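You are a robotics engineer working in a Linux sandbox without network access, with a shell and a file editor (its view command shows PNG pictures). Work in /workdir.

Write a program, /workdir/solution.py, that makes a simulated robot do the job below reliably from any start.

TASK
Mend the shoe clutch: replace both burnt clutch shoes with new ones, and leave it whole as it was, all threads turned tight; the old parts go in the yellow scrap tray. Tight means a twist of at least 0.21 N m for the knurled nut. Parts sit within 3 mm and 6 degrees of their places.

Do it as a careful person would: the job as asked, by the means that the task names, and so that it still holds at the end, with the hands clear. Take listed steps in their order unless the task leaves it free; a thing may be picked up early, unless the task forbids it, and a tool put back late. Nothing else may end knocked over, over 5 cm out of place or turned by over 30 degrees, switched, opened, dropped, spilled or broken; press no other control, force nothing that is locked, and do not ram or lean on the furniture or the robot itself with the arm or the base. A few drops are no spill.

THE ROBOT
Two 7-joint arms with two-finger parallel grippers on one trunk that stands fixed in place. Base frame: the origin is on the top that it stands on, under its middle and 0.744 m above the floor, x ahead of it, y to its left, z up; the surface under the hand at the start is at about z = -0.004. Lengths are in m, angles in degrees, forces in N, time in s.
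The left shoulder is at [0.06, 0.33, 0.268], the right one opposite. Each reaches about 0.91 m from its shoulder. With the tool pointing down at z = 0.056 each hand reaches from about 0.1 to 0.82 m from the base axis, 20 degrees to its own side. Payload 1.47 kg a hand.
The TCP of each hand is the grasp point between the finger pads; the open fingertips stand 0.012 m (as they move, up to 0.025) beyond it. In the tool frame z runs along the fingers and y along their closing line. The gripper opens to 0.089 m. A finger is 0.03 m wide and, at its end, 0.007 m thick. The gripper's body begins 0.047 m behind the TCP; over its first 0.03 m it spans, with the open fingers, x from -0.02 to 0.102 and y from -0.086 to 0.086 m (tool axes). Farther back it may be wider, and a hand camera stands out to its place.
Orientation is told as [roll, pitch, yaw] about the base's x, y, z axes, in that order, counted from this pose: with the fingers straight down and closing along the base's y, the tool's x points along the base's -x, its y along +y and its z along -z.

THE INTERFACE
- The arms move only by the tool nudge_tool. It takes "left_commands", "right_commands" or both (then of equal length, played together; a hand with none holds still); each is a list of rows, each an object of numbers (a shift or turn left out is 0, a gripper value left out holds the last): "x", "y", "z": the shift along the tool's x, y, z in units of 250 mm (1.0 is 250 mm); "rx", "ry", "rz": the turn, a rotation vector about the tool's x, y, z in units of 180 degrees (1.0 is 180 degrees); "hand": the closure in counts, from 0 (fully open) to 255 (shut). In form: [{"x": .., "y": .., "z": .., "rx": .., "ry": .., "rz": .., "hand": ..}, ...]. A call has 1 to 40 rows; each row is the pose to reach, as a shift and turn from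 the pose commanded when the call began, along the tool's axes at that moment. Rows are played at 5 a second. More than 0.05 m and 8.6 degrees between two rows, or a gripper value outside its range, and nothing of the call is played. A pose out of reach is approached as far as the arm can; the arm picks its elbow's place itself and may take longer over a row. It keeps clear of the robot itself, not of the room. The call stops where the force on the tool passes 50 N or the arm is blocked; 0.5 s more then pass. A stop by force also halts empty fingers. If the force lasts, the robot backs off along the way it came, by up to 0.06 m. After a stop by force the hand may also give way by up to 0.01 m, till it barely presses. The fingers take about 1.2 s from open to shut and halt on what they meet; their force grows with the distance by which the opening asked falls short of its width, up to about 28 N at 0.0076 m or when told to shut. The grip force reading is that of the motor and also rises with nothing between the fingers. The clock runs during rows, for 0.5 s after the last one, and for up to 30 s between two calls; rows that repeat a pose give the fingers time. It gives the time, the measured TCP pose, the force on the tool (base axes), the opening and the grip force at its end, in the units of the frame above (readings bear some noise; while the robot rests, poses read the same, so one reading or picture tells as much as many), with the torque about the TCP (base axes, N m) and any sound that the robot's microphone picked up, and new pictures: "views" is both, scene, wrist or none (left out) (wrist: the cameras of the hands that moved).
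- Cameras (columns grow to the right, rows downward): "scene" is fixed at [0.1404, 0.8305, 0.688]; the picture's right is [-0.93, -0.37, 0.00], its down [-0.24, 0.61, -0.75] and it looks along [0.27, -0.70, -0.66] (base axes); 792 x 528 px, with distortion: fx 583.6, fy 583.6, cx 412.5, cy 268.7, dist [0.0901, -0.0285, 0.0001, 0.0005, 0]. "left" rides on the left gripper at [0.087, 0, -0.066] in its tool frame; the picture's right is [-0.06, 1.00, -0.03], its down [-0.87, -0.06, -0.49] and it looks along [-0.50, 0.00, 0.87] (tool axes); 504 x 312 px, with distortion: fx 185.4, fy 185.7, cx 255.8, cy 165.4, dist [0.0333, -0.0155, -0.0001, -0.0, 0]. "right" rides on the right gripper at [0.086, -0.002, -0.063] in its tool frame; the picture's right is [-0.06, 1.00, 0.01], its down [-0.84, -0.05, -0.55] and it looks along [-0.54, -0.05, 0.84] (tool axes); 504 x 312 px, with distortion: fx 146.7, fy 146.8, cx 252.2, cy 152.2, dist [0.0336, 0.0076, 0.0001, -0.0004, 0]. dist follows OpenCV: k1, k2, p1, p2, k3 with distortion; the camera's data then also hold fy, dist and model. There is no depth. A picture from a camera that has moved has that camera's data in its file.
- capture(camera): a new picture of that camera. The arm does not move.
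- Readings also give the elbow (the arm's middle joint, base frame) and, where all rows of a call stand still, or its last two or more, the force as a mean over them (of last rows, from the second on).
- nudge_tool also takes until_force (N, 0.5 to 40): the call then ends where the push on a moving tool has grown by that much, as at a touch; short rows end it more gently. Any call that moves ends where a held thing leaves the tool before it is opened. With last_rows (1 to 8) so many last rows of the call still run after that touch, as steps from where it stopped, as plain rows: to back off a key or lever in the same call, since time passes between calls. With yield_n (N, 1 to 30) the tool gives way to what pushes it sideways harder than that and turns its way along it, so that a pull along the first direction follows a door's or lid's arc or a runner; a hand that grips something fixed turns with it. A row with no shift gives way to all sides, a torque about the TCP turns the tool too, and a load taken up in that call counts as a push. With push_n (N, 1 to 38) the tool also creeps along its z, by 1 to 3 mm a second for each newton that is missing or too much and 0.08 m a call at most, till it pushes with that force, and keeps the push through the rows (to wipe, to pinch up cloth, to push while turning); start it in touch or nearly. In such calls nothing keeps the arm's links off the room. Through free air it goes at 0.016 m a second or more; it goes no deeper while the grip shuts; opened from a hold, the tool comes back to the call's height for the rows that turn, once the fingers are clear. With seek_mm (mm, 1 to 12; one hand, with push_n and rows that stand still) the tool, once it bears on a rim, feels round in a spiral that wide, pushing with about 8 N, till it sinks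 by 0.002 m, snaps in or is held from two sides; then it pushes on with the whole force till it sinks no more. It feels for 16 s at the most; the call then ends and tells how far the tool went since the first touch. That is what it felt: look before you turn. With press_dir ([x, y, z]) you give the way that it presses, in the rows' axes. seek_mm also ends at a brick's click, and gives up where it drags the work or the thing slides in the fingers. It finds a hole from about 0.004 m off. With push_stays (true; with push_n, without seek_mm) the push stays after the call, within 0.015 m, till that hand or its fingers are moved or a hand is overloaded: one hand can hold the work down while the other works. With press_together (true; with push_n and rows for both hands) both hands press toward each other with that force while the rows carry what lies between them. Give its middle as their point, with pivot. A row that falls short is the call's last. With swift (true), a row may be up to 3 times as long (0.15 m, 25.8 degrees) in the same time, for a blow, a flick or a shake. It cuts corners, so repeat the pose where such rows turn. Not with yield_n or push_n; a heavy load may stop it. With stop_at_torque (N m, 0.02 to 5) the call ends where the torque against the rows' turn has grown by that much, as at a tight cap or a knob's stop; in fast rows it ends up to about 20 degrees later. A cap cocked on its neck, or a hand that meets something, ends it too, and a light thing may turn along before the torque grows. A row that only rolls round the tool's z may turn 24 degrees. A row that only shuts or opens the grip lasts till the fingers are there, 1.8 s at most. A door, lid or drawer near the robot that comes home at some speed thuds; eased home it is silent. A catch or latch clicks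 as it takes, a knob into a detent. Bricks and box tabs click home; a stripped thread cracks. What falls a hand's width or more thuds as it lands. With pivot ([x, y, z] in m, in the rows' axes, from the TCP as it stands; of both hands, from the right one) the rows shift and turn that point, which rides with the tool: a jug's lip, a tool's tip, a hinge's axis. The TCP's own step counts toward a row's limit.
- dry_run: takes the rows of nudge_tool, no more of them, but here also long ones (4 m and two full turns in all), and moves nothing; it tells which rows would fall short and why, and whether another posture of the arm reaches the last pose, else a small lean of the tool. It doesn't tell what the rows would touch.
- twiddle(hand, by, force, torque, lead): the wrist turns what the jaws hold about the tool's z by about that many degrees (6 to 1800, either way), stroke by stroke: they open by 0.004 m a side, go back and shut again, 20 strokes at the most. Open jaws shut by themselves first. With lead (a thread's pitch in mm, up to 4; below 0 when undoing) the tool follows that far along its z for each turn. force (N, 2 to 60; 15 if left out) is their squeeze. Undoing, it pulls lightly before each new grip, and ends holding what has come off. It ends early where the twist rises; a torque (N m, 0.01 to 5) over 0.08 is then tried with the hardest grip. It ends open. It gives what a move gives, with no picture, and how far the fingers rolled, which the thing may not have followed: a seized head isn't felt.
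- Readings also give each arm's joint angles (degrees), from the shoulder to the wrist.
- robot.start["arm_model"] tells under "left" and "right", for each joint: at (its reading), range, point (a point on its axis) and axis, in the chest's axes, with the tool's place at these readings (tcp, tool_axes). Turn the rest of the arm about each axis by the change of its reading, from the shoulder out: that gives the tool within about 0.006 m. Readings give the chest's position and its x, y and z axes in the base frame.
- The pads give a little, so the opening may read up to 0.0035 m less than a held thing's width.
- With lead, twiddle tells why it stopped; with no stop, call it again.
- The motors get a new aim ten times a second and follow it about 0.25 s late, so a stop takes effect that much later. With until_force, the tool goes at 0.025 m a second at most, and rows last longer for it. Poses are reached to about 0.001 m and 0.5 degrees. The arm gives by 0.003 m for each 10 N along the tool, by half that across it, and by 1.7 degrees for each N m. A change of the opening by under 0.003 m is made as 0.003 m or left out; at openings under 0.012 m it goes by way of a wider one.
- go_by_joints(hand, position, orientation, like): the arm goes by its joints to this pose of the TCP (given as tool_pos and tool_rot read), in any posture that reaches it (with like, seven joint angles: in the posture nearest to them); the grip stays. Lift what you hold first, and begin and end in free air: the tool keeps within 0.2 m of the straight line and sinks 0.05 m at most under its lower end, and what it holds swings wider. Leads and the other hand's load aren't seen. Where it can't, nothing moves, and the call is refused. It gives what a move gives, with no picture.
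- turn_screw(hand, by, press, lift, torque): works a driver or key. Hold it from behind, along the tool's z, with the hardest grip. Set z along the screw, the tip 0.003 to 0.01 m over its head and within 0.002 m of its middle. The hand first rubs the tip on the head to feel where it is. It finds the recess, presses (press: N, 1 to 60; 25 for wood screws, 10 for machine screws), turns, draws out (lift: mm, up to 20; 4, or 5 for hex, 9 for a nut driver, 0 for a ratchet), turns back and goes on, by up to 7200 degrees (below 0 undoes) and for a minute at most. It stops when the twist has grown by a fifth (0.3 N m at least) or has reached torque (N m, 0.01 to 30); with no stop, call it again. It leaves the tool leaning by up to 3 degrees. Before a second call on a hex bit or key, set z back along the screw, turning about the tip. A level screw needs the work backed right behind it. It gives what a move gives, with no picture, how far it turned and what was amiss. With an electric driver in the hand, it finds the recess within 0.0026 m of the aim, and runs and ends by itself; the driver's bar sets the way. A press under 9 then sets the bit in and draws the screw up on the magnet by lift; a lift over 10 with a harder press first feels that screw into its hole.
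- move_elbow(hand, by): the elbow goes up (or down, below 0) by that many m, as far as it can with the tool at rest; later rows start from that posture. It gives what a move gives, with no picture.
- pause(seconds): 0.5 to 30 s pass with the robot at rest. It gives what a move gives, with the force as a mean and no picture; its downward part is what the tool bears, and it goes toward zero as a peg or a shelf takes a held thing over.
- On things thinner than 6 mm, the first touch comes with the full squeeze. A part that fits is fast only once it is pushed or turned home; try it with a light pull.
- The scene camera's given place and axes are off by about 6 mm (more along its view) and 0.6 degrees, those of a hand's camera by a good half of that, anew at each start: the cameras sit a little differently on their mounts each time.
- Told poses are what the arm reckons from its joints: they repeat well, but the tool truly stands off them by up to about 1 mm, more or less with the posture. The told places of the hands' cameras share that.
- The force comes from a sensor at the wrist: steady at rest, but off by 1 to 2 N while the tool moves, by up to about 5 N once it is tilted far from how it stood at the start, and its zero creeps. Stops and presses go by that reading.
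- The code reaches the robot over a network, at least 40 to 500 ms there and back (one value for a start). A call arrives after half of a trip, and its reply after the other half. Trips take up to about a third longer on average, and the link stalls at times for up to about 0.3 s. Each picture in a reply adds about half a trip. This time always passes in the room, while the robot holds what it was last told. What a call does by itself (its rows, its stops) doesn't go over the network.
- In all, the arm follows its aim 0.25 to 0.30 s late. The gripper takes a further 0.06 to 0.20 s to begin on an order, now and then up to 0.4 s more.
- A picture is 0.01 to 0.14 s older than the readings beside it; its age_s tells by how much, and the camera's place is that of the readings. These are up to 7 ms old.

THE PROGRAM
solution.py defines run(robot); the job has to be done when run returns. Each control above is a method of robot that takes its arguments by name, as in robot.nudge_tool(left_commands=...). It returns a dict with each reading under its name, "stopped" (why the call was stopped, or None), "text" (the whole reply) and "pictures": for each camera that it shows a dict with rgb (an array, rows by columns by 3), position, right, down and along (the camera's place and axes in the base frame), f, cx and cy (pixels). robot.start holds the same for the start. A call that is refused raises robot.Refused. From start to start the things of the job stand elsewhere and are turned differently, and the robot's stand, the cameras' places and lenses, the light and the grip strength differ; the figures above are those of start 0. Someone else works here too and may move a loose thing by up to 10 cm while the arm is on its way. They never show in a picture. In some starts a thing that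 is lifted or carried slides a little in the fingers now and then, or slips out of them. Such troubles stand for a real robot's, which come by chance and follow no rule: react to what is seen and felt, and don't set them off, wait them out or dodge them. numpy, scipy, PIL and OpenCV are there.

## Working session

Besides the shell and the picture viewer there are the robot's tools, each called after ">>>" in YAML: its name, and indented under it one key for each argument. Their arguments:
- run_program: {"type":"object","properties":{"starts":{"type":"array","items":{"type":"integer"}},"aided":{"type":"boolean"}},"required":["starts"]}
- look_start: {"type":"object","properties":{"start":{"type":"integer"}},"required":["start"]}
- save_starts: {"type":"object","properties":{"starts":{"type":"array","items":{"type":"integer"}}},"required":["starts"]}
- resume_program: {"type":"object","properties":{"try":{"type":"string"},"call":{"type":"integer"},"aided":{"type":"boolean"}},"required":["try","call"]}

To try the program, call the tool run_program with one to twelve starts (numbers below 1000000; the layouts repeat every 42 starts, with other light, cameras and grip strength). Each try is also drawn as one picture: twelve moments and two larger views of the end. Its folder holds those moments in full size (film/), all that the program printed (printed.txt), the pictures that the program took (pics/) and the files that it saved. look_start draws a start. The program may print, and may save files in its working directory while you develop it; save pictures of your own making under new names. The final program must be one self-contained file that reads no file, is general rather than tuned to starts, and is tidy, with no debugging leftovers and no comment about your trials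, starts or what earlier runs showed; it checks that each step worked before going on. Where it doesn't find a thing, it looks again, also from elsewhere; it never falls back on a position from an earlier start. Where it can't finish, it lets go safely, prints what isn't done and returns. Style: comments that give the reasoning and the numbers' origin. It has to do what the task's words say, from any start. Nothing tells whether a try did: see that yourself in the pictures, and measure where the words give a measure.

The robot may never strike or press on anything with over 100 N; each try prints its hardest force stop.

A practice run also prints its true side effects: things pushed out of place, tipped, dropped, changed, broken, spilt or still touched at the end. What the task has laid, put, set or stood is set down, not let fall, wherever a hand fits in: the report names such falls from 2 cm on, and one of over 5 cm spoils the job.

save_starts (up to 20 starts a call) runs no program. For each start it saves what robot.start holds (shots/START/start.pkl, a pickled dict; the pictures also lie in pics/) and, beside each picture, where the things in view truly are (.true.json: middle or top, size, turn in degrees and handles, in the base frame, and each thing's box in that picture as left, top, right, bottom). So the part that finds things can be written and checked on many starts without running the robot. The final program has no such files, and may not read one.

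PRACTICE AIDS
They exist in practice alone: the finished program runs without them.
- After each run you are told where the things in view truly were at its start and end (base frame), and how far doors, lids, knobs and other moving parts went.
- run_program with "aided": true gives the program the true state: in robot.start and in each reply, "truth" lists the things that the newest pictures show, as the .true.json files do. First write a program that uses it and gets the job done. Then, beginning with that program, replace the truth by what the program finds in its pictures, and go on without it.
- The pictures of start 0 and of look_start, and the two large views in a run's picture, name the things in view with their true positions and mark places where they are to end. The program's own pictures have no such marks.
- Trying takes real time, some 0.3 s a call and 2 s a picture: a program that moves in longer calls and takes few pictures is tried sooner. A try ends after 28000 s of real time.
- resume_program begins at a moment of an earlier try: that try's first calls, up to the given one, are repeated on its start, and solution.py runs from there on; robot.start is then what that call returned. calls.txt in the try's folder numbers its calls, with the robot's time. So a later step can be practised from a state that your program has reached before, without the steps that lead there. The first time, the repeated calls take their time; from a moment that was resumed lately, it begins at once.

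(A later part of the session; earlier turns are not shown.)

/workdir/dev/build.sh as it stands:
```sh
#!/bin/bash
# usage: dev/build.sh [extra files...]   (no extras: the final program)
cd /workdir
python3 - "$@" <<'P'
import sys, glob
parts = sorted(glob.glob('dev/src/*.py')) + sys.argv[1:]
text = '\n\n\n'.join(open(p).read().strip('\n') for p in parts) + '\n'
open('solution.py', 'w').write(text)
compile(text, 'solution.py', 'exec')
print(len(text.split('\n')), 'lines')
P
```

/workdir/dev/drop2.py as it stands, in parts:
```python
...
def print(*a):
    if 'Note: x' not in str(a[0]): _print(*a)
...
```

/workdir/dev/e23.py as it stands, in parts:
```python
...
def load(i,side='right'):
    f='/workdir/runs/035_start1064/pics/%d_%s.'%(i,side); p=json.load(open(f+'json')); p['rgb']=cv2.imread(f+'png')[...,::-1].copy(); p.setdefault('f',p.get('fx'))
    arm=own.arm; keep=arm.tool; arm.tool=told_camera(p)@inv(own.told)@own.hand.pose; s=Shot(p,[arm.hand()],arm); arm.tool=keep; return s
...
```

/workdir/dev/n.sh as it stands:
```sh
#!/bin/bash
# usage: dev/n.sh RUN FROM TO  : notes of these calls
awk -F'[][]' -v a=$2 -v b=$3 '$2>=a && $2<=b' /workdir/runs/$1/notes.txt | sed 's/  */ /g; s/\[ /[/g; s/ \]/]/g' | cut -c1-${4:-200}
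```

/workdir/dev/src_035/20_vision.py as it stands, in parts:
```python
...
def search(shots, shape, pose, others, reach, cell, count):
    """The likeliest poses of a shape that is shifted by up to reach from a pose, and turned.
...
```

>>> run_program:
  starts: [1060,1062,1064,1065,1066,1067,1068,1069]
  aided: true

```text
start 1060: the program ran to its end; ended at 1093 s after 451 calls; force stops 0; side effects: none; picture: runs/037_start1060/film.png
truly, at the start (base frame, m): side plate middle [0.264, 0.315, 0.059], turned -94.0 degrees; clutch drum middle [0.265, 0.316, 0.058], turned -94.0 degrees; relined clutch shoe middle [0.289, -0.049, 0.009], turned 51.0 degrees; relined clutch shoe middle [0.181, 0.071, 0.009], turned -63.0 degrees; knurled nut middle [0.265, 0.316, 0.088], turned -94.0 degrees; yellow scrap tray top [0.276, 0.637, 0.003], turned -107.0 degrees; leaflet middle [0.453, 0.257, 0.131], turned -97.0 degrees; wheel hood middle [0.163, -0.147, 0.07], turned -87.0 degrees; yellow scrap tray middle [0.276, 0.637, 0.013], turned -107.0 degrees
truly, at the end (base frame, m): side plate middle [0.264, 0.315, 0.059], turned -94.0 degrees; clutch drum middle [0.264, 0.315, 0.058], turned -95.0 degrees; relined clutch shoe middle [0.28, 0.283, 0.043], turned -64.0 degrees; knurled nut middle [0.265, 0.316, 0.088], turned 79.0 degrees; burnt clutch shoe middle [0.301, 0.63, 0.013], turned 163.0 degrees; burnt clutch shoe middle [0.254, 0.644, 0.013], turned 164.0 degrees; yellow scrap tray top [0.276, 0.637, 0.003], turned -107.0 degrees; yellow scrap tray middle [0.276, 0.637, 0.013], turned -107.0 degrees; leaflet middle [0.521, -0.555, 0.131], turned -94.0 degrees; tool rest middle [0.23, -0.253, 0.038], turned -87.0 degrees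; leaflet middle [0.453, 0.257, 0.131], turned -97.0 degrees
The nut took 0.34 N m.
The clutch is mended.

start 1062: the program ran to its end; ended at 952 s after 445 calls; force stops 0; side effects: none; picture: runs/037_start1062/film.png
truly, at the start (base frame, m): side plate middle [0.218, 0.22, 0.052], turned -81.0 degrees; clutch drum middle [0.218, 0.221, 0.051], turned -81.0 degrees; relined clutch shoe middle [0.082, 0.142, 0.002], turned 153.0 degrees; relined clutch shoe middle [0.253, 0.008, 0.002], turned 69.0 degrees; knurled nut middle [0.218, 0.221, 0.081], turned -81.0 degrees; burnt clutch shoe middle [0.24, 0.195, 0.036], turned -51.0 degrees; burnt clutch shoe middle [0.23, 0.252, 0.036], turned 69.0 degrees; leaflet middle [0.526, 0.3, 0.124], turned -78.0 degrees; wheel hood middle [0.305, -0.239, 0.064], turned -80.0 degrees; yellow scrap tray middle [0.178, 0.497, 0.006], turned -84.0 degrees; peg holder middle [0.375, -0.282, 0.009], turned -80.0 degrees; tool rest middle [0.385, -0.336, 0.031], turned -80.0 degrees
truly, at the end (base frame, m): side plate middle [0.218, 0.22, 0.052], turned -81.0 degrees; clutch drum middle [0.219, 0.221, 0.051], turned -80.0 degrees; relined clutch shoe middle [0.231, 0.254, 0.036], turned 70.0 degrees; knurled nut middle [0.218, 0.221, 0.081], turned -31.0 degrees; burnt clutch shoe middle [0.199, 0.499, 0.006], turned 6.0 degrees; burnt clutch shoe middle [0.152, 0.497, 0.006], turned 7.0 degrees; yellow scrap tray top [0.178, 0.497, -0.004], turned -84.0 degrees; yellow scrap tray middle [0.178, 0.497, 0.006], turned -84.0 degrees; tool rest middle [0.385, -0.336, 0.031], turned -80.0 degrees; wheel hood middle [0.305, -0.239, 0.064], turned -80.0 degrees; peg holder middle [0.375, -0.282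, 0.009], turned -80.0 degrees
The nut took 0.38 N m.
The clutch is mended.

start 1064: the program ran to its end; ended at 1046 s after 425 calls; force stops 0; side effects: none; picture: runs/037_start1064/film.png
truly, at the start (base frame, m): side plate middle [0.267, 0.199, 0.056], turned -92.0 degrees; clutch drum middle [0.268, 0.199, 0.055], turned -92.0 degrees; relined clutch shoe middle [0.321, -0.012, 0.005], turned 172.0 degrees; relined clutch shoe middle [0.429, 0.205, 0.005], turned -160.0 degrees; relined clutch shoe middle [0.233, 0.201, 0.039], turned 178.0 degrees; knurled nut middle [0.268, 0.199, 0.085], turned -92.0 degrees; burnt clutch shoe middle [0.286, 0.228, 0.039], turned 58.0 degrees; yellow scrap tray top [0.263, 0.48, -0.001], turned -104.0 degrees; leaflet middle [0.567, 0.114, 0.128], turned -92.0 degrees; yellow scrap tray middle [0.263, 0.48, 0.009], turned -104.0 degrees; wheel hood middle [0.265, -0.257, 0.067], turned -104.0 degrees
truly, at the end (base frame, m): side plate middle [0.268, 0.199, 0.056], turned -92.0 degrees; clutch drum middle [0.268, 0.2, 0.055], turned -93.0 degrees; knurled nut middle [0.268, 0.199, 0.085], turned -66.0 degrees; burnt clutch shoe middle [0.237, 0.486, 0.009], turned -15.0 degrees; burnt clutch shoe middle [0.288, 0.474, 0.009], turned 166.0 degrees; yellow scrap tray top [0.263, 0.48, -0.001], turned -104.0 degrees; yellow scrap tray middle [0.263, 0.48, 0.009], turned -104.0 degrees; tool rest middle [0.297, -0.379, 0.035], turned -104.0 degrees; wheel hood middle [0.265, -0.257, 0.067], turned -104.0 degrees; peg holder middle [0.311, -0.326, 0.012], turned -104.0 degrees; leaflet middle [0.55, -0.663, 0.128], turned -92.0 degrees; leaflet middle [0.567, 0.114, 0.128], turned -92.0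 degrees
Note: the drum slipped out of the fingers; looking for it.
The nut took 0.29 N m.
The clutch is mended.

start 1065: the program ran to its end; ended at 952 s after 395 calls; force stops 0; side effects: none; picture: runs/037_start1065/film.png
truly, at the start (base frame, m): side plate middle [0.266, 0.162, 0.056], turned -89.0 degrees; clutch drum middle [0.266, 0.162, 0.055], turned -89.0 degrees; relined clutch shoe middle [0.128, 0.029, 0.005], turned -127.0 degrees; relined clutch shoe middle [0.223, -0.005, 0.005], turned -30.0 degrees; relined clutch shoe middle [0.231, 0.162, 0.039], turned -179.0 degrees; knurled nut middle [0.266, 0.162, 0.085], turned -89.0 degrees; burnt clutch shoe middle [0.283, 0.191, 0.039], turned 61.0 degrees; yellow scrap tray top [0.249, 0.45, -0.001], turned -80.0 degrees; yellow scrap tray middle [0.249, 0.45, 0.009], turned -80.0 degrees; leaflet middle [0.552, 0.293, 0.128], turned -81.0 degrees; wheel hood middle [0.286, -0.288, 0.067], turned -61.0 degrees
truly, at the end (base frame, m): side plate middle [0.265, 0.162, 0.056], turned -90.0 degrees; clutch drum middle [0.266, 0.163, 0.055], turned -89.0 degrees; relined clutch shoe middle [0.283, 0.193, 0.039], turned 60.0 degrees; knurled nut middle [0.266, 0.162, 0.085], turned -9.0 degrees; burnt clutch shoe middle [0.271, 0.458, 0.009], turned 10.0 degrees; burnt clutch shoe middle [0.223, 0.446, 0.009], turned 10.0 degrees; yellow scrap tray top [0.249, 0.45, -0.001], turned -80.0 degrees; yellow scrap tray middle [0.249, 0.45, 0.009], turned -80.0 degrees; wheel flange middle [0.252, -0.846, 0.029], turned -179.0 degrees; leaflet middle [0.552, 0.293, 0.128], turned -81.0 degrees; wheel flange middle [0.253, -0.946, 0.029], turned 1.0 degrees; leaflet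 middle [0.594, -0.684, 0.128], turned -89.0 degrees; wheel rack middle [0.253, -0.928, 0.011], turned -89.0 degrees; grinding wheel middle [0.254, -1.043, 0.067], turned 1.0 degrees
The nut took 0.35 N m.
The clutch is mended.

start 1066: the program ran to its end; ended at 1085 s after 448 calls; force stops 0; side effects: none; picture: runs/037_start1066/film.png
truly, at the start (base frame, m): side plate middle [0.267, 0.184, 0.056], turned -96.0 degrees; clutch drum middle [0.268, 0.184, 0.054], turned -96.0 degrees; relined clutch shoe middle [0.222, -0.071, 0.005], turned -42.0 degrees; relined clutch shoe middle [0.262, -0.141, 0.005], turned 56.0 degrees; relined clutch shoe middle [0.233, 0.188, 0.039], turned 174.0 degrees; knurled nut middle [0.268, 0.184, 0.085], turned -96.0 degrees; burnt clutch shoe middle [0.288, 0.211, 0.039], turned 54.0 degrees; yellow scrap tray top [0.296, 0.454, -0.001], turned -96.0 degrees; yellow scrap tray middle [0.296, 0.454, 0.009], turned -96.0 degrees; leaflet middle [0.529, 0.238, 0.128], turned -105.0 degrees; wheel hood middle [0.215, -0.291, 0.067], turned -59.0 degrees
truly, at the end (base frame, m): side plate middle [0.268, 0.184, 0.056], turned -96.0 degrees; clutch drum middle [0.268, 0.184, 0.054], turned -97.0 degrees; relined clutch shoe middle [0.283, 0.152, 0.039], turned -67.0 degrees; relined clutch shoe middle [0.289, 0.213, 0.039], turned 53.0 degrees; knurled nut middle [0.268, 0.184, 0.085], turned -72.0 degrees; burnt clutch shoe middle [0.273, 0.459, 0.009], turned 174.0 degrees; burnt clutch shoe middle [0.319, 0.455, 0.009], turned 175.0 degrees; yellow scrap tray top [0.296, 0.454, -0.001], turned -96.0 degrees; yellow scrap tray middle [0.296, 0.454, 0.009], turned -96.0 degrees; leaflet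 middle [0.538, 0.238, 0.128], turned -103.0 degrees; tool rest middle [0.324, -0.354, 0.035], turned -59.0 degrees; wheel hood middle [0.215, -0.291, 0.067], turned -59.0 degrees; peg holder middle [0.296, -0.307, 0.012], turned -59.0 degrees; leaflet middle [0.491, -0.696, 0.128], turned -96.0 degrees
Note: the burnt shoe slipped out of the fingers; looking for it.
The nut took 0.34 N m.
The clutch is mended.

start 1067: the program ran to its end; ended at 1166 s after 464 calls; force stops 0; side effects: none; picture: runs/037_start1067/film.png
truly, at the start (base frame, m): side plate middle [0.223, 0.27, 0.051], turned -79.0 degrees; clutch drum middle [0.224, 0.27, 0.05], turned -79.0 degrees; relined clutch shoe middle [0.306, 0.129, 0.001], turned -8.0 degrees; relined clutch shoe middle [0.075, 0.182, 0.001], turned 14.0 degrees; knurled nut middle [0.224, 0.27, 0.08], turned -79.0 degrees; burnt clutch shoe middle [0.245, 0.245, 0.035], turned -49.0 degrees; burnt clutch shoe middle [0.235, 0.302, 0.035], turned 71.0 degrees; leaflet middle [0.47, 0.367, 0.123], turned -92.0 degrees; wheel hood middle [0.312, -0.153, 0.062], turned -124.0 degrees; yellow scrap tray middle [0.152, 0.539, 0.005], turned -96.0 degrees; peg holder middle [0.332, -0.234, 0.008], turned -124.0 degrees; tool rest middle [0.301, -0.279, 0.03], turned -124.0 degrees
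truly, at the end (base frame, m): side plate middle [0.223, 0.271, 0.051], turned -79.0 degrees; clutch drum middle [0.224, 0.271, 0.05], turned -80.0 degrees; relined clutch shoe middle [0.236, 0.304, 0.035], turned 71.0 degrees; knurled nut middle [0.224, 0.27, 0.08], turned 8.0 degrees; burnt clutch shoe middle [0.172, 0.538, 0.005], turned -7.0 degrees; burnt clutch shoe middle [0.124, 0.541, 0.005], turned -5.0 degrees; yellow scrap tray top [0.152, 0.539, -0.005], turned -96.0 degrees; yellow scrap tray middle [0.152, 0.539, 0.005], turned -96.0 degrees; leaflet middle [0.47, 0.367, 0.123], turned -92.0 degrees; tool rest middle [0.301, -0.279, 0.03], turned -124.0 degrees; wheel hood middle [0.312, -0.153, 0.062], turned -124.0 degrees; peg holder middle [0.332, -0.234, 0.008], turned -124.0 degrees
The nut took 0.40 N m.
The clutch is mended.

start 1068: the program ran to its end; ended at 903 s after 417 calls; force stops 0; side effects: none; picture: runs/037_start1068/film.png
truly, at the start (base frame, m): side plate middle [0.258, 0.198, 0.057], turned -80.0 degrees; clutch drum middle [0.259, 0.199, 0.055], turned -80.0 degrees; relined clutch shoe middle [0.314, 0.021, 0.006], turned -41.0 degrees; relined clutch shoe middle [0.151, -0.108, 0.006], turned 179.0 degrees; knurled nut middle [0.259, 0.199, 0.086], turned -80.0 degrees; yellow scrap tray top [0.178, 0.478, 0.0], turned -68.0 degrees; yellow scrap tray middle [0.178, 0.478, 0.01], turned -68.0 degrees; leaflet middle [0.549, 0.228, 0.129], turned -67.0 degrees; wheel hood middle [0.319, -0.283, 0.068], turned -70.0 degrees
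truly, at the end (base frame, m): side plate middle [0.259, 0.199, 0.057], turned -81.0 degrees; clutch drum middle [0.259, 0.199, 0.055], turned -80.0 degrees; knurled nut middle [0.259, 0.199, 0.086], turned 52.0 degrees; burnt clutch shoe middle [0.154, 0.468, 0.01], turned 22.0 degrees; burnt clutch shoe middle [0.199, 0.49, 0.01], turned 22.0 degrees; yellow scrap tray top [0.179, 0.478, 0.0], turned -68.0 degrees; yellow scrap tray middle [0.179, 0.478, 0.01], turned -68.0 degrees; wheel hood middle [0.319, -0.283, 0.068], turned -70.0 degrees; tool rest middle [0.414, -0.366, 0.036], turned -70.0 degrees; peg holder middle [0.395, -0.314, 0.013], turned -70.0 degrees; leaflet middle [0.549, 0.228, 0.129], turned -67.0 degrees
The nut took 0.37 N m.
The clutch is mended.

start 1069: the program ran to its end; ended at 933 s after 405 calls; force stops 0; side effects: none; picture: runs/037_start1069/film.png
truly, at the start (base frame, m): side plate middle [0.293, 0.172, 0.052], turned -102.0 degrees; clutch drum middle [0.294, 0.172, 0.051], turned -102.0 degrees; relined clutch shoe middle [0.105, 0.131, 0.002], turned 31.0 degrees; relined clutch shoe middle [0.32, 0.0, 0.002], turned -165.0 degrees; knurled nut middle [0.294, 0.172, 0.081], turned -102.0 degrees; burnt clutch shoe middle [0.316, 0.197, 0.036], turned 48.0 degrees; yellow scrap tray top [0.343, 0.454, -0.004], turned -93.0 degrees; leaflet middle [0.59, 0.221, 0.124], turned -115.0 degrees; yellow scrap tray middle [0.343, 0.454, 0.006], turned -93.0 degrees; wheel hood middle [0.199, -0.254, 0.063], turned -91.0 degrees
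truly, at the end (base frame, m): side plate middle [0.293, 0.172, 0.052], turned -102.0 degrees; clutch drum middle [0.294, 0.172, 0.051], turned -102.0 degrees; knurled nut middle [0.294, 0.172, 0.081], turned 8.0 degrees; burnt clutch shoe middle [0.317, 0.456, 0.006], turned -2.0 degrees; burnt clutch shoe middle [0.367, 0.454, 0.006], turned -3.0 degrees; yellow scrap tray top [0.343, 0.454, -0.004], turned -93.0 degrees; yellow scrap tray middle [0.343, 0.454, 0.006], turned -93.0 degrees; leaflet middle [0.59, 0.221, 0.124], turned -115.0 degrees; tool rest middle [0.258, -0.366, 0.031], turned -91.0 degrees; wheel hood middle [0.199, -0.254, 0.063], turned -91.0 degrees; peg holder middle [0.259, -0.311, 0.009], turned -91.0 degrees
The nut took 0.34 N m.
The clutch is mended.
```

```bash
cd /workdir && for d in runs/037_*; do echo $d; grep -E "DROPPED|FOUND|likeliest|reached False" $d/notes.txt | cut -c1-150; done; python3 dev/odd.py '037_*' | head -30 | cut -c1-200
```

```text
runs/037_start1060
[160] t=394.6 DROPPED side plate lift -15 30
[175] t=426.1 likeliest side plate 150 0.71 [263.95 315.41  58.73] tilt 0
[175] t=426.1 FOUND side plate True r 1 z 60 tilt 0 | true-est [ 0.05 -0.41  0.27] yaw 0.5 tilt 0
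[300] t=720.1 DROPPED drum put 10 15
[315] t=752.0 likeliest drum 150 0.64 [264.3  315.08  33.32] tilt 0
[327] t=784.5 likeliest drum 30 0.70 [264.48 315.25  34.07] tilt 0
[327] t=784.5 FOUND drum True r 1 z 35 tilt 0 | true-est [ 0.49 -0.26 -0.07] yaw 0.6 tilt 0
runs/037_start1062
[154] t=333.2 DROPPED side plate lift -15 15
[167] t=358.5 likeliest side plate 150 0.74 [218.02 220.82  52.39] tilt 0
[167] t=358.5 FOUND side plate True r 0 z 61 tilt 0 | true-est [-0.02 -0.82 -0.39] yaw 0.6 tilt 0
[303] t=631.2 DROPPED drum put 0 30
[316] t=655.4 likeliest drum 150 0.65 [218.34 221.08  27.26] tilt 0
[325] t=679.4 likeliest drum 30 0.67 [218.26 221.24  27.13] tilt 1
[325] t=679.4 FOUND drum True r 0 z 35 tilt 1 | true-est [-0.21 -0.03  0.87] yaw -0.0 tilt 0
runs/037_start1064
[118] t=293.1 DROPPED drum lift -15 0
[127] t=309.9 likeliest drum 150 0.75 [268.96 199.19  31.56] tilt 1
[127] t=309.9 FOUND drum True r 1 z 36 tilt 1 | true-est [-0.49 -0.11 -0.56] yaw -0.2 tilt 0
[142] t=352.9 likeliest drum 150 0.74 [269.26 199.72  31.47] tilt 1
[142] t=352.9 FOUND drum True r 1 z 36 tilt 1 | true-est [-0.86  0.36 -0.47] yaw 0.2 tilt 0
[174] t=432.3 DROPPED side plate lift 10 15
[183] t=454.3 likeliest side plate 150 0.72 [268.32 199.68  56.17] tilt 0
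[183] t=454.3 FOUND side plate True r 0 z 61 tilt 0 | true-est [-1.32 -0.68 -0.17] yaw -0.2 tilt 0
runs/037_start1065
[123] t=299.0 DROPPED drum lift -15 30
[133] t=317.3 likeliest drum 150 0.77 [265.59 162.9   30.72] tilt 1
[133] t=317.3 FOUND drum True r 1 z 36 tilt 1 | true-est [ 0.8  -0.59  0.28] yaw 0.2 tilt 0
[224] t=514.0 likeliest new shoe 150 0.86 [124.74 -68.86  -5.29] tilt 0
[224] t=514.0 FOUND new shoe True r 270 z 0 tilt 0 | true-est [-0.74 -0.14  0.29] yaw -0.3 tilt 0
[224] t=514.0 reached False new shoe right cost 65.99 [124.74 -68.86  -5.29]
[267] t=633.9 DROPPED side plate put 0 15
[273] t=646.5 likeliest side plate 150 0.59 [265.   162.66  48.73] tilt 0
[277] t=660.5 likeliest side plate 30 0.60 [265.14 162.99  49.06] tilt 0
[277] t=660.5 FOUND side plate True r 0 z 54 tilt 0 | true-est [ 0.86 -0.99 -0.06] yaw -0.1 tilt 0
runs/037_start1066
[119] t=287.1 DROPPED drum lift 0 15
[129] t=303.9 likeliest drum 150 0.71 [267.35 184.79  30.62] tilt 0
[129] t=303.9 FOUND drum True r 0 z 36 tilt 0 | true-est [ 0.67 -0.68  0.38] yaw 0.2 tilt 0
[164] t=388.5 DROPPED side plate lift -15 15
[174] t=407.9 likeliest side plate 150 0.73 [267.57 184.49  55.38] tilt 0
[174] t=407.9 FOUND side plate True r 1 z 61 tilt 0 | true-est [-0.57 -0.49  0.62] yaw -0.3 tilt 0
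[236] t=553.1 likeliest burnt shoe 150 0.69 [374.64  80.15  -5.27] tilt 0
[244] t=588.0 likeliest burnt shoe 30 0.74 [374.74  79.96  -5.32] tilt 0
[252] t=612.5 likeliest drum 150 0.90 [115.64  90.35  -5.14] tilt 0
[252] t=612.5 FOUND drum True r 179 z 0 tilt 0 | true-est [ 0.36 -0.35  0.14] yaw -0.5 tilt 0
[252] t=612.5 FOUND burnt shoe True r 150 z -0 tilt 0 | true-est [-1.28 -0.25  0.32] yaw 0.1 tilt 0
runs/037_start1067
[126] t=327.4 DROPPED drum lift -15 0
[140] t=355.9 likeliest drum 150 0.77 [223.39 271.18  26.19] tilt 0
[140] t=355.9 FOUND drum True r 0 z 36 tilt 0 | true-est [ 0.7  -0.03 -0.19] yaw 0.1 tilt 0
[181] t=459.5 DROPPED side plate lift 0 15
[195] t=489.0 likeliest side plate 150 0.57 [223.27 270.47  44.79] tilt 0
[207] t=521.2 likeliest side plate 30 0.60 [223.52 270.7   44.78] tilt 0
[207] t=521.2 FOUND side plate True r 0 z 54 tilt 0 | true-est [-0.52 -0.7   0.22] yaw 0.1 tilt 0
runs/037_start1068
[121] t=272.2 DROPPED drum lift -15 0
[127] t=281.6 likeliest drum 150 0.77 [260.1  200.31  30.33] tilt 4
[127] t=281.6 FOUND drum True r 1 z 35 tilt 4 | true-est [-0.15 -0.14  4.82] yaw 0.0 tilt 0
[255] t=550.6 DROPPED side plate put -15 0
[264] t=564.7 likeliest side plate 150 0.57 [258.7  198.81  56.54] tilt 0
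[272] t=587.5 likeliest side plate 30 0.55 [258.71 198.96  56.5 ] tilt 0
[272] t=587.5 FOUND side plate True r 1 z 61 tilt 0 | true-est [-0.71 -0.96  0.5 ] yaw 0.4 tilt 0
runs/037_start1069
[238] t=532.7 DROPPED side plate put 10 30
[247] t=549.2 likeliest side plate 150 0.61 [294.21 171.8   52.78] tilt 0
[258] t=580.4 likeliest side plate 30 0.62 [294.22 171.94  52.94] tilt 0
[258] t=580.4 FOUND side plate True r 0 z 61 tilt 0 | true-est [-1.22 -0.94 -0.94] yaw -0.1 tilt 0
[283] t=634.9 DROPPED drum put 10 15
[292] t=651.5 likeliest drum 150 0.66 [294.18 172.41  27.94] tilt 0
[292] t=651.5 FOUND drum True r 0 z 36 tilt 0 | true-est [-0.09 -0.39 -0.94] yaw -0.3 tilt 0
== 037_start1060
   [160] t=394.6 DROPPED side plate lift -15 30
   [175] t=426.1 likeliest side plate 150 0.71 [263.95 315.41 58.73] tilt 0
   [175] t=426.1 FOUND side plate True r 1 z 60 tilt 0 | true-est [0.05 -0.41 0.27] yaw 0.5 tilt 0
   [300] t=720.1 DROPPED drum put 10 15
   [315] t=752.0 likeliest drum 150 0.64 [264.3 315.08 33.32] tilt 0
   [327] t=784.5 likeliest drum 30 0.70 [264.48 315.25 34.07] tilt 0
   [327] t=784.5 FOUND drum True r 1 z 35 tilt 0 | true-est [0.49 -0.26 -0.07] yaw 0.6 tilt 0
== 037_start1062
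   [154] t=333.2 DROPPED side plate lift -15 15
   [167] t=358.5 likeliest side plate 150 0.74 [218.02 220.82 52.39] tilt 0
   [167] t=358.5 FOUND side plate True r 0 z 61 tilt 0 | true-est [-0.02 -0.82 -0.39] yaw 0.6 tilt 0
   [303] t=631.2 DROPPED drum put 0 30
   [316] t=655.4 likeliest drum 150 0.65 [218.34 221.08 27.26] tilt 0
   [325] t=679.4 likeliest drum 30 0.67 [218.26 221.24 27.13] tilt 1
   [325] t=679.4 FOUND drum True r 0 z 35 tilt 1 | true-est [-0.21 -0.03 0.87] yaw -0.0 tilt 0
   [443] t=948.4 track tray True [-2.3 -4.18 -0. -0.71] ev 0.98 | true-est [-0.88 -0.34 0.5] yaw 0.5 tilt 0
== 037_start1064
   [118] t=293.1 DROPPED drum lift -15 0
   [127] t=309.9 likeliest drum 150 0.75 [268.96 199.19 31.56] tilt 1
   [127] t=309.9 FOUND drum True r 1 z 36 tilt 1 | true-est [-0.49 -0.11 -0.56] yaw -0.2 tilt 0
   [133] t=332.7 nudge_tool stopped in row 15 (right hand): the held thing left the tool; the commanded pose is now the measured one
   [142] t=352.9 likeliest drum 150 0.74 [269.26 199.72 31.47] tilt 1
   [142] t=352.9 FOUND drum True r 1 z 36 tilt 1 | true-est [-0.86 0.36 -0.47] yaw 0.2 tilt 0
   [174] t=432.3 DROPPED side plate lift 10 15
   [183] t=454.3 likeliest side plate 150 0.72 [268.32 199.68 56.17] tilt 0
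   [183] t=454.3 FOUND side plate True r 0 z 61 tilt 0 | true-est [-1.32 -0.68 -0.17] yaw -0.2 tilt 0
   [309] t=761.6 lower drum True [-0.23 -0.98 2.65 -0.24 -0.02 -0.3] | true-est [-1.18 0.88 -0.11] yaw 0.3 tilt 0
   [323] t=791.5 in hand nut [-0.26 -0.2 -0.81 0.14 1.33 -0.07] ev 0.52 gap 29.50 | true-est [-1. -0.21 -0.49] yaw 0.2 tilt 0
   [328] t=806.4 nudge_tool the right tool went since the first touch: [-0.002, -0.0017, -0.0059] | stopped in row 3 (right hand): it sank and bears again, or is held from two sides; the comman
```

```bash
cd /workdir && grep "track tray" runs/037_start1062/notes.txt | cut -c1-150; cat runs/03[3467]_*/notes.txt | grep "track tray True" | python3 -c "
import sys,re,numpy as np
A=[]
for l in sys.stdin:
    m=re.search(r'ev (\S+) \| true-est \[(.*?)\] yaw (\S+)',l)
    if m: A.append([float(m[1]),np.hypot(*[float(x) for x in m[2].split()][:2]),abs(float(m[3]))])
A=np.array(A); print(len(A),np.percentile(A,[0,5,50,90,99,100],axis=0).round(2)); print(A[A[:,1]>3.5].round(1))"
cd dev; python3 - <<'E'
import pickle
L=pickle.load(open('../runs/037_start1066/log.pkl','rb')); last=None
for i,(n,k,r) in enumerate(L):
    for t in (isinstance(r,dict) and r.get('truth') or []):
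        if t.get('name')=='leaflet' and 'centre' in t and t['centre'][1]>0:
            if t['centre']!=last: print(i,t['centre'],t['yaw'],'prev seen',prev if last else None)
            last=t['centre']; prev=i
E
grep -n -E "left the tool|slip" ../runs/037_start1066/notes.txt | cut -c1-200; ./n.sh 037_start1066 218 232 | cut -c1-180
```

```text
[167] t=358.5 track tray True [1.58 1.45 0.   1.27] ev 0.59 | true-est [ 0.9  -2.22  0.5 ] yaw -0.5 tilt 0
[200] t=425.8 track tray False [ 0. -0.  0. -0.] ev 0.00 | true-est [ 0.9  -2.22  0.5 ] yaw -0.5 tilt 0
[207] t=440.4 track tray True [-1.75  0.98  0.   -1.06] ev 0.96 | true-est [ 1.68 -0.37  0.5 ] yaw 0.5 tilt 0
[222] t=469.3 track tray True [ 0.23  0.18  0.   -0.01] ev 0.90 | true-est [ 1.88 -0.58  0.5 ] yaw 0.5 tilt 0
[224] t=470.8 track tray True [-0.23 -0.05  0.    0.07] ev 0.91 | true-est [ 1.81 -0.35  0.5 ] yaw 0.5 tilt 0
[316] t=655.4 track tray True [1.99 1.53 0.   0.61] ev 0.57 | true-est [ 3.52 -2.18  0.5 ] yaw -0.2 tilt 0
[325] t=679.4 track tray False [ 0.  0.  0. -0.] ev 0.34 | true-est [ 3.52 -2.18  0.5 ] yaw -0.2 tilt 0
[443] t=948.4 track tray True [-2.3  -4.18 -0.   -0.71] ev 0.98 | true-est [-0.88 -0.34  0.5 ] yaw 0.5 tilt 0
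[443] t=948.4 track tray True [ 0.2  -0.65 -0.   -0.08] ev 0.98 | true-est [-1.5 -0.6  0.5] yaw 0.6 tilt 0
166 [[0.46 0.04 0.  ]
 [0.62 0.28 0.  ]
 [0.92 1.86 0.3 ]
 [0.98 3.41 0.55]
 [0.99 4.45 1.23]
 [0.99 4.81 3.2 ]]
[[0.8 3.5 0.2]
 [0.8 3.8 3.2]
 [0.8 4.4 0. ]
 [0.9 4.5 0.1]
 [0.8 3.7 0.1]
 [0.9 3.8 0.1]
 [0.6 4.1 0.2]
 [0.7 4.2 0.2]
 [0.8 4.2 0. ]
 [0.9 4.8 0.1]
 [0.9 4.1 0.3]
 [0.8 3.8 0.9]
 [0.8 3.7 0.9]]
0 [0.529, 0.238, 0.128] -105.0 prev seen None
226 [0.538, 0.238, 0.128] -103.0 prev seen 225
181:[226] t=530.0 nudge_tool stopped in row 14 (left hand): the held thing left the tool; the commanded pose is now the measured one
[218] t=513.2 play left 12 [0.69 -0.11 -57.8 -0. 0. 0.] None {'until_force': 10} -> z 77.00 gap 86.70 F [-0.5 0.5 -1.1] T -0.02 j7 148.40 
[219] t=513.2 track burnt shoe True [-0.26 -0.25 0. 0.39] ev 0.91 | true-est [0.77 -0.46 1.07] yaw 0.3 tilt 0
[219] t=513.2 REACH burnt shoe left cost 97.51 [281.32 152.21 28.75]
[222] t=517.5 realign left [0.36 -0.05 0.06] 0.01 -> [267.76 184.27 -5.19]
[222] t=517.5 track drum True [-0.52 -0.12 -0. 0.09] ev 0.85 | true-est [0.27 -0.3 0.3] yaw -0.0 tilt 0
[222] t=517.5 track nut True [0.68 0.11 0. -0.] ev 0.70 | true-est [0.55 -0.34 0.22] yaw 0.0 tilt 0
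[223] t=519.4 play left 2 [-0.19 0.32 0. 0. -0. -0.01] None {} -> z 126.70 gap 86.70 F [-0.4 0.5 -0.7] T -0.01 j7 152.70 
[224] t=524.1 play left 19 [0. 0. 78. 0. 0. -0.] None {'until_force': 5} -> z 49.10 gap 86.50 F [-0.5 0.4 -0.6] T -0.01 j7 152.30 
[225] t=526.6 play left 3 [0. 0. 0. 0. 0. 0.] 72 {} -> z 49.40 gap 77.30 F [-0.2 0.2 -0.6] T -0.00 j7 152.30 
[225] t=526.6 reached True burnt shoe left cost 97.51 [281.72 152.11 28.81]
[226] t=530.0 nudge_tool stopped in row 14 (left hand): the held thing left the tool; the commanded pose is now the measured one
[227] t=531.9 play left 3 [0. 0. 0. 0. 0. 0.] 86 {} -> z 112.20 gap 85.60 F [-0.5 0.4 -0.9] T -0.01 j7 151.90 
[228] t=535.8 play left 15 [-0. 0.13 -72.81 0. 0. -0.] None {'until_force': 10} -> z 184.90 gap 85.60 F [-0.5 0.3 -0.8] T -0.02 j7 151.40 
```

```bash
cd /workdir && dev/build.sh && cp solution.py dev/final_038.py && cp -r dev/src dev/src_038 && awk 'length>100' solution.py; python3 -m pyflakes solution.py 2>&1 | head; grep -n -i -E "truth|pickle|open\(|start [0-9]|trial|debug" solution.py
```

```text
2159 lines
python3.13: No module named pyflakes
```

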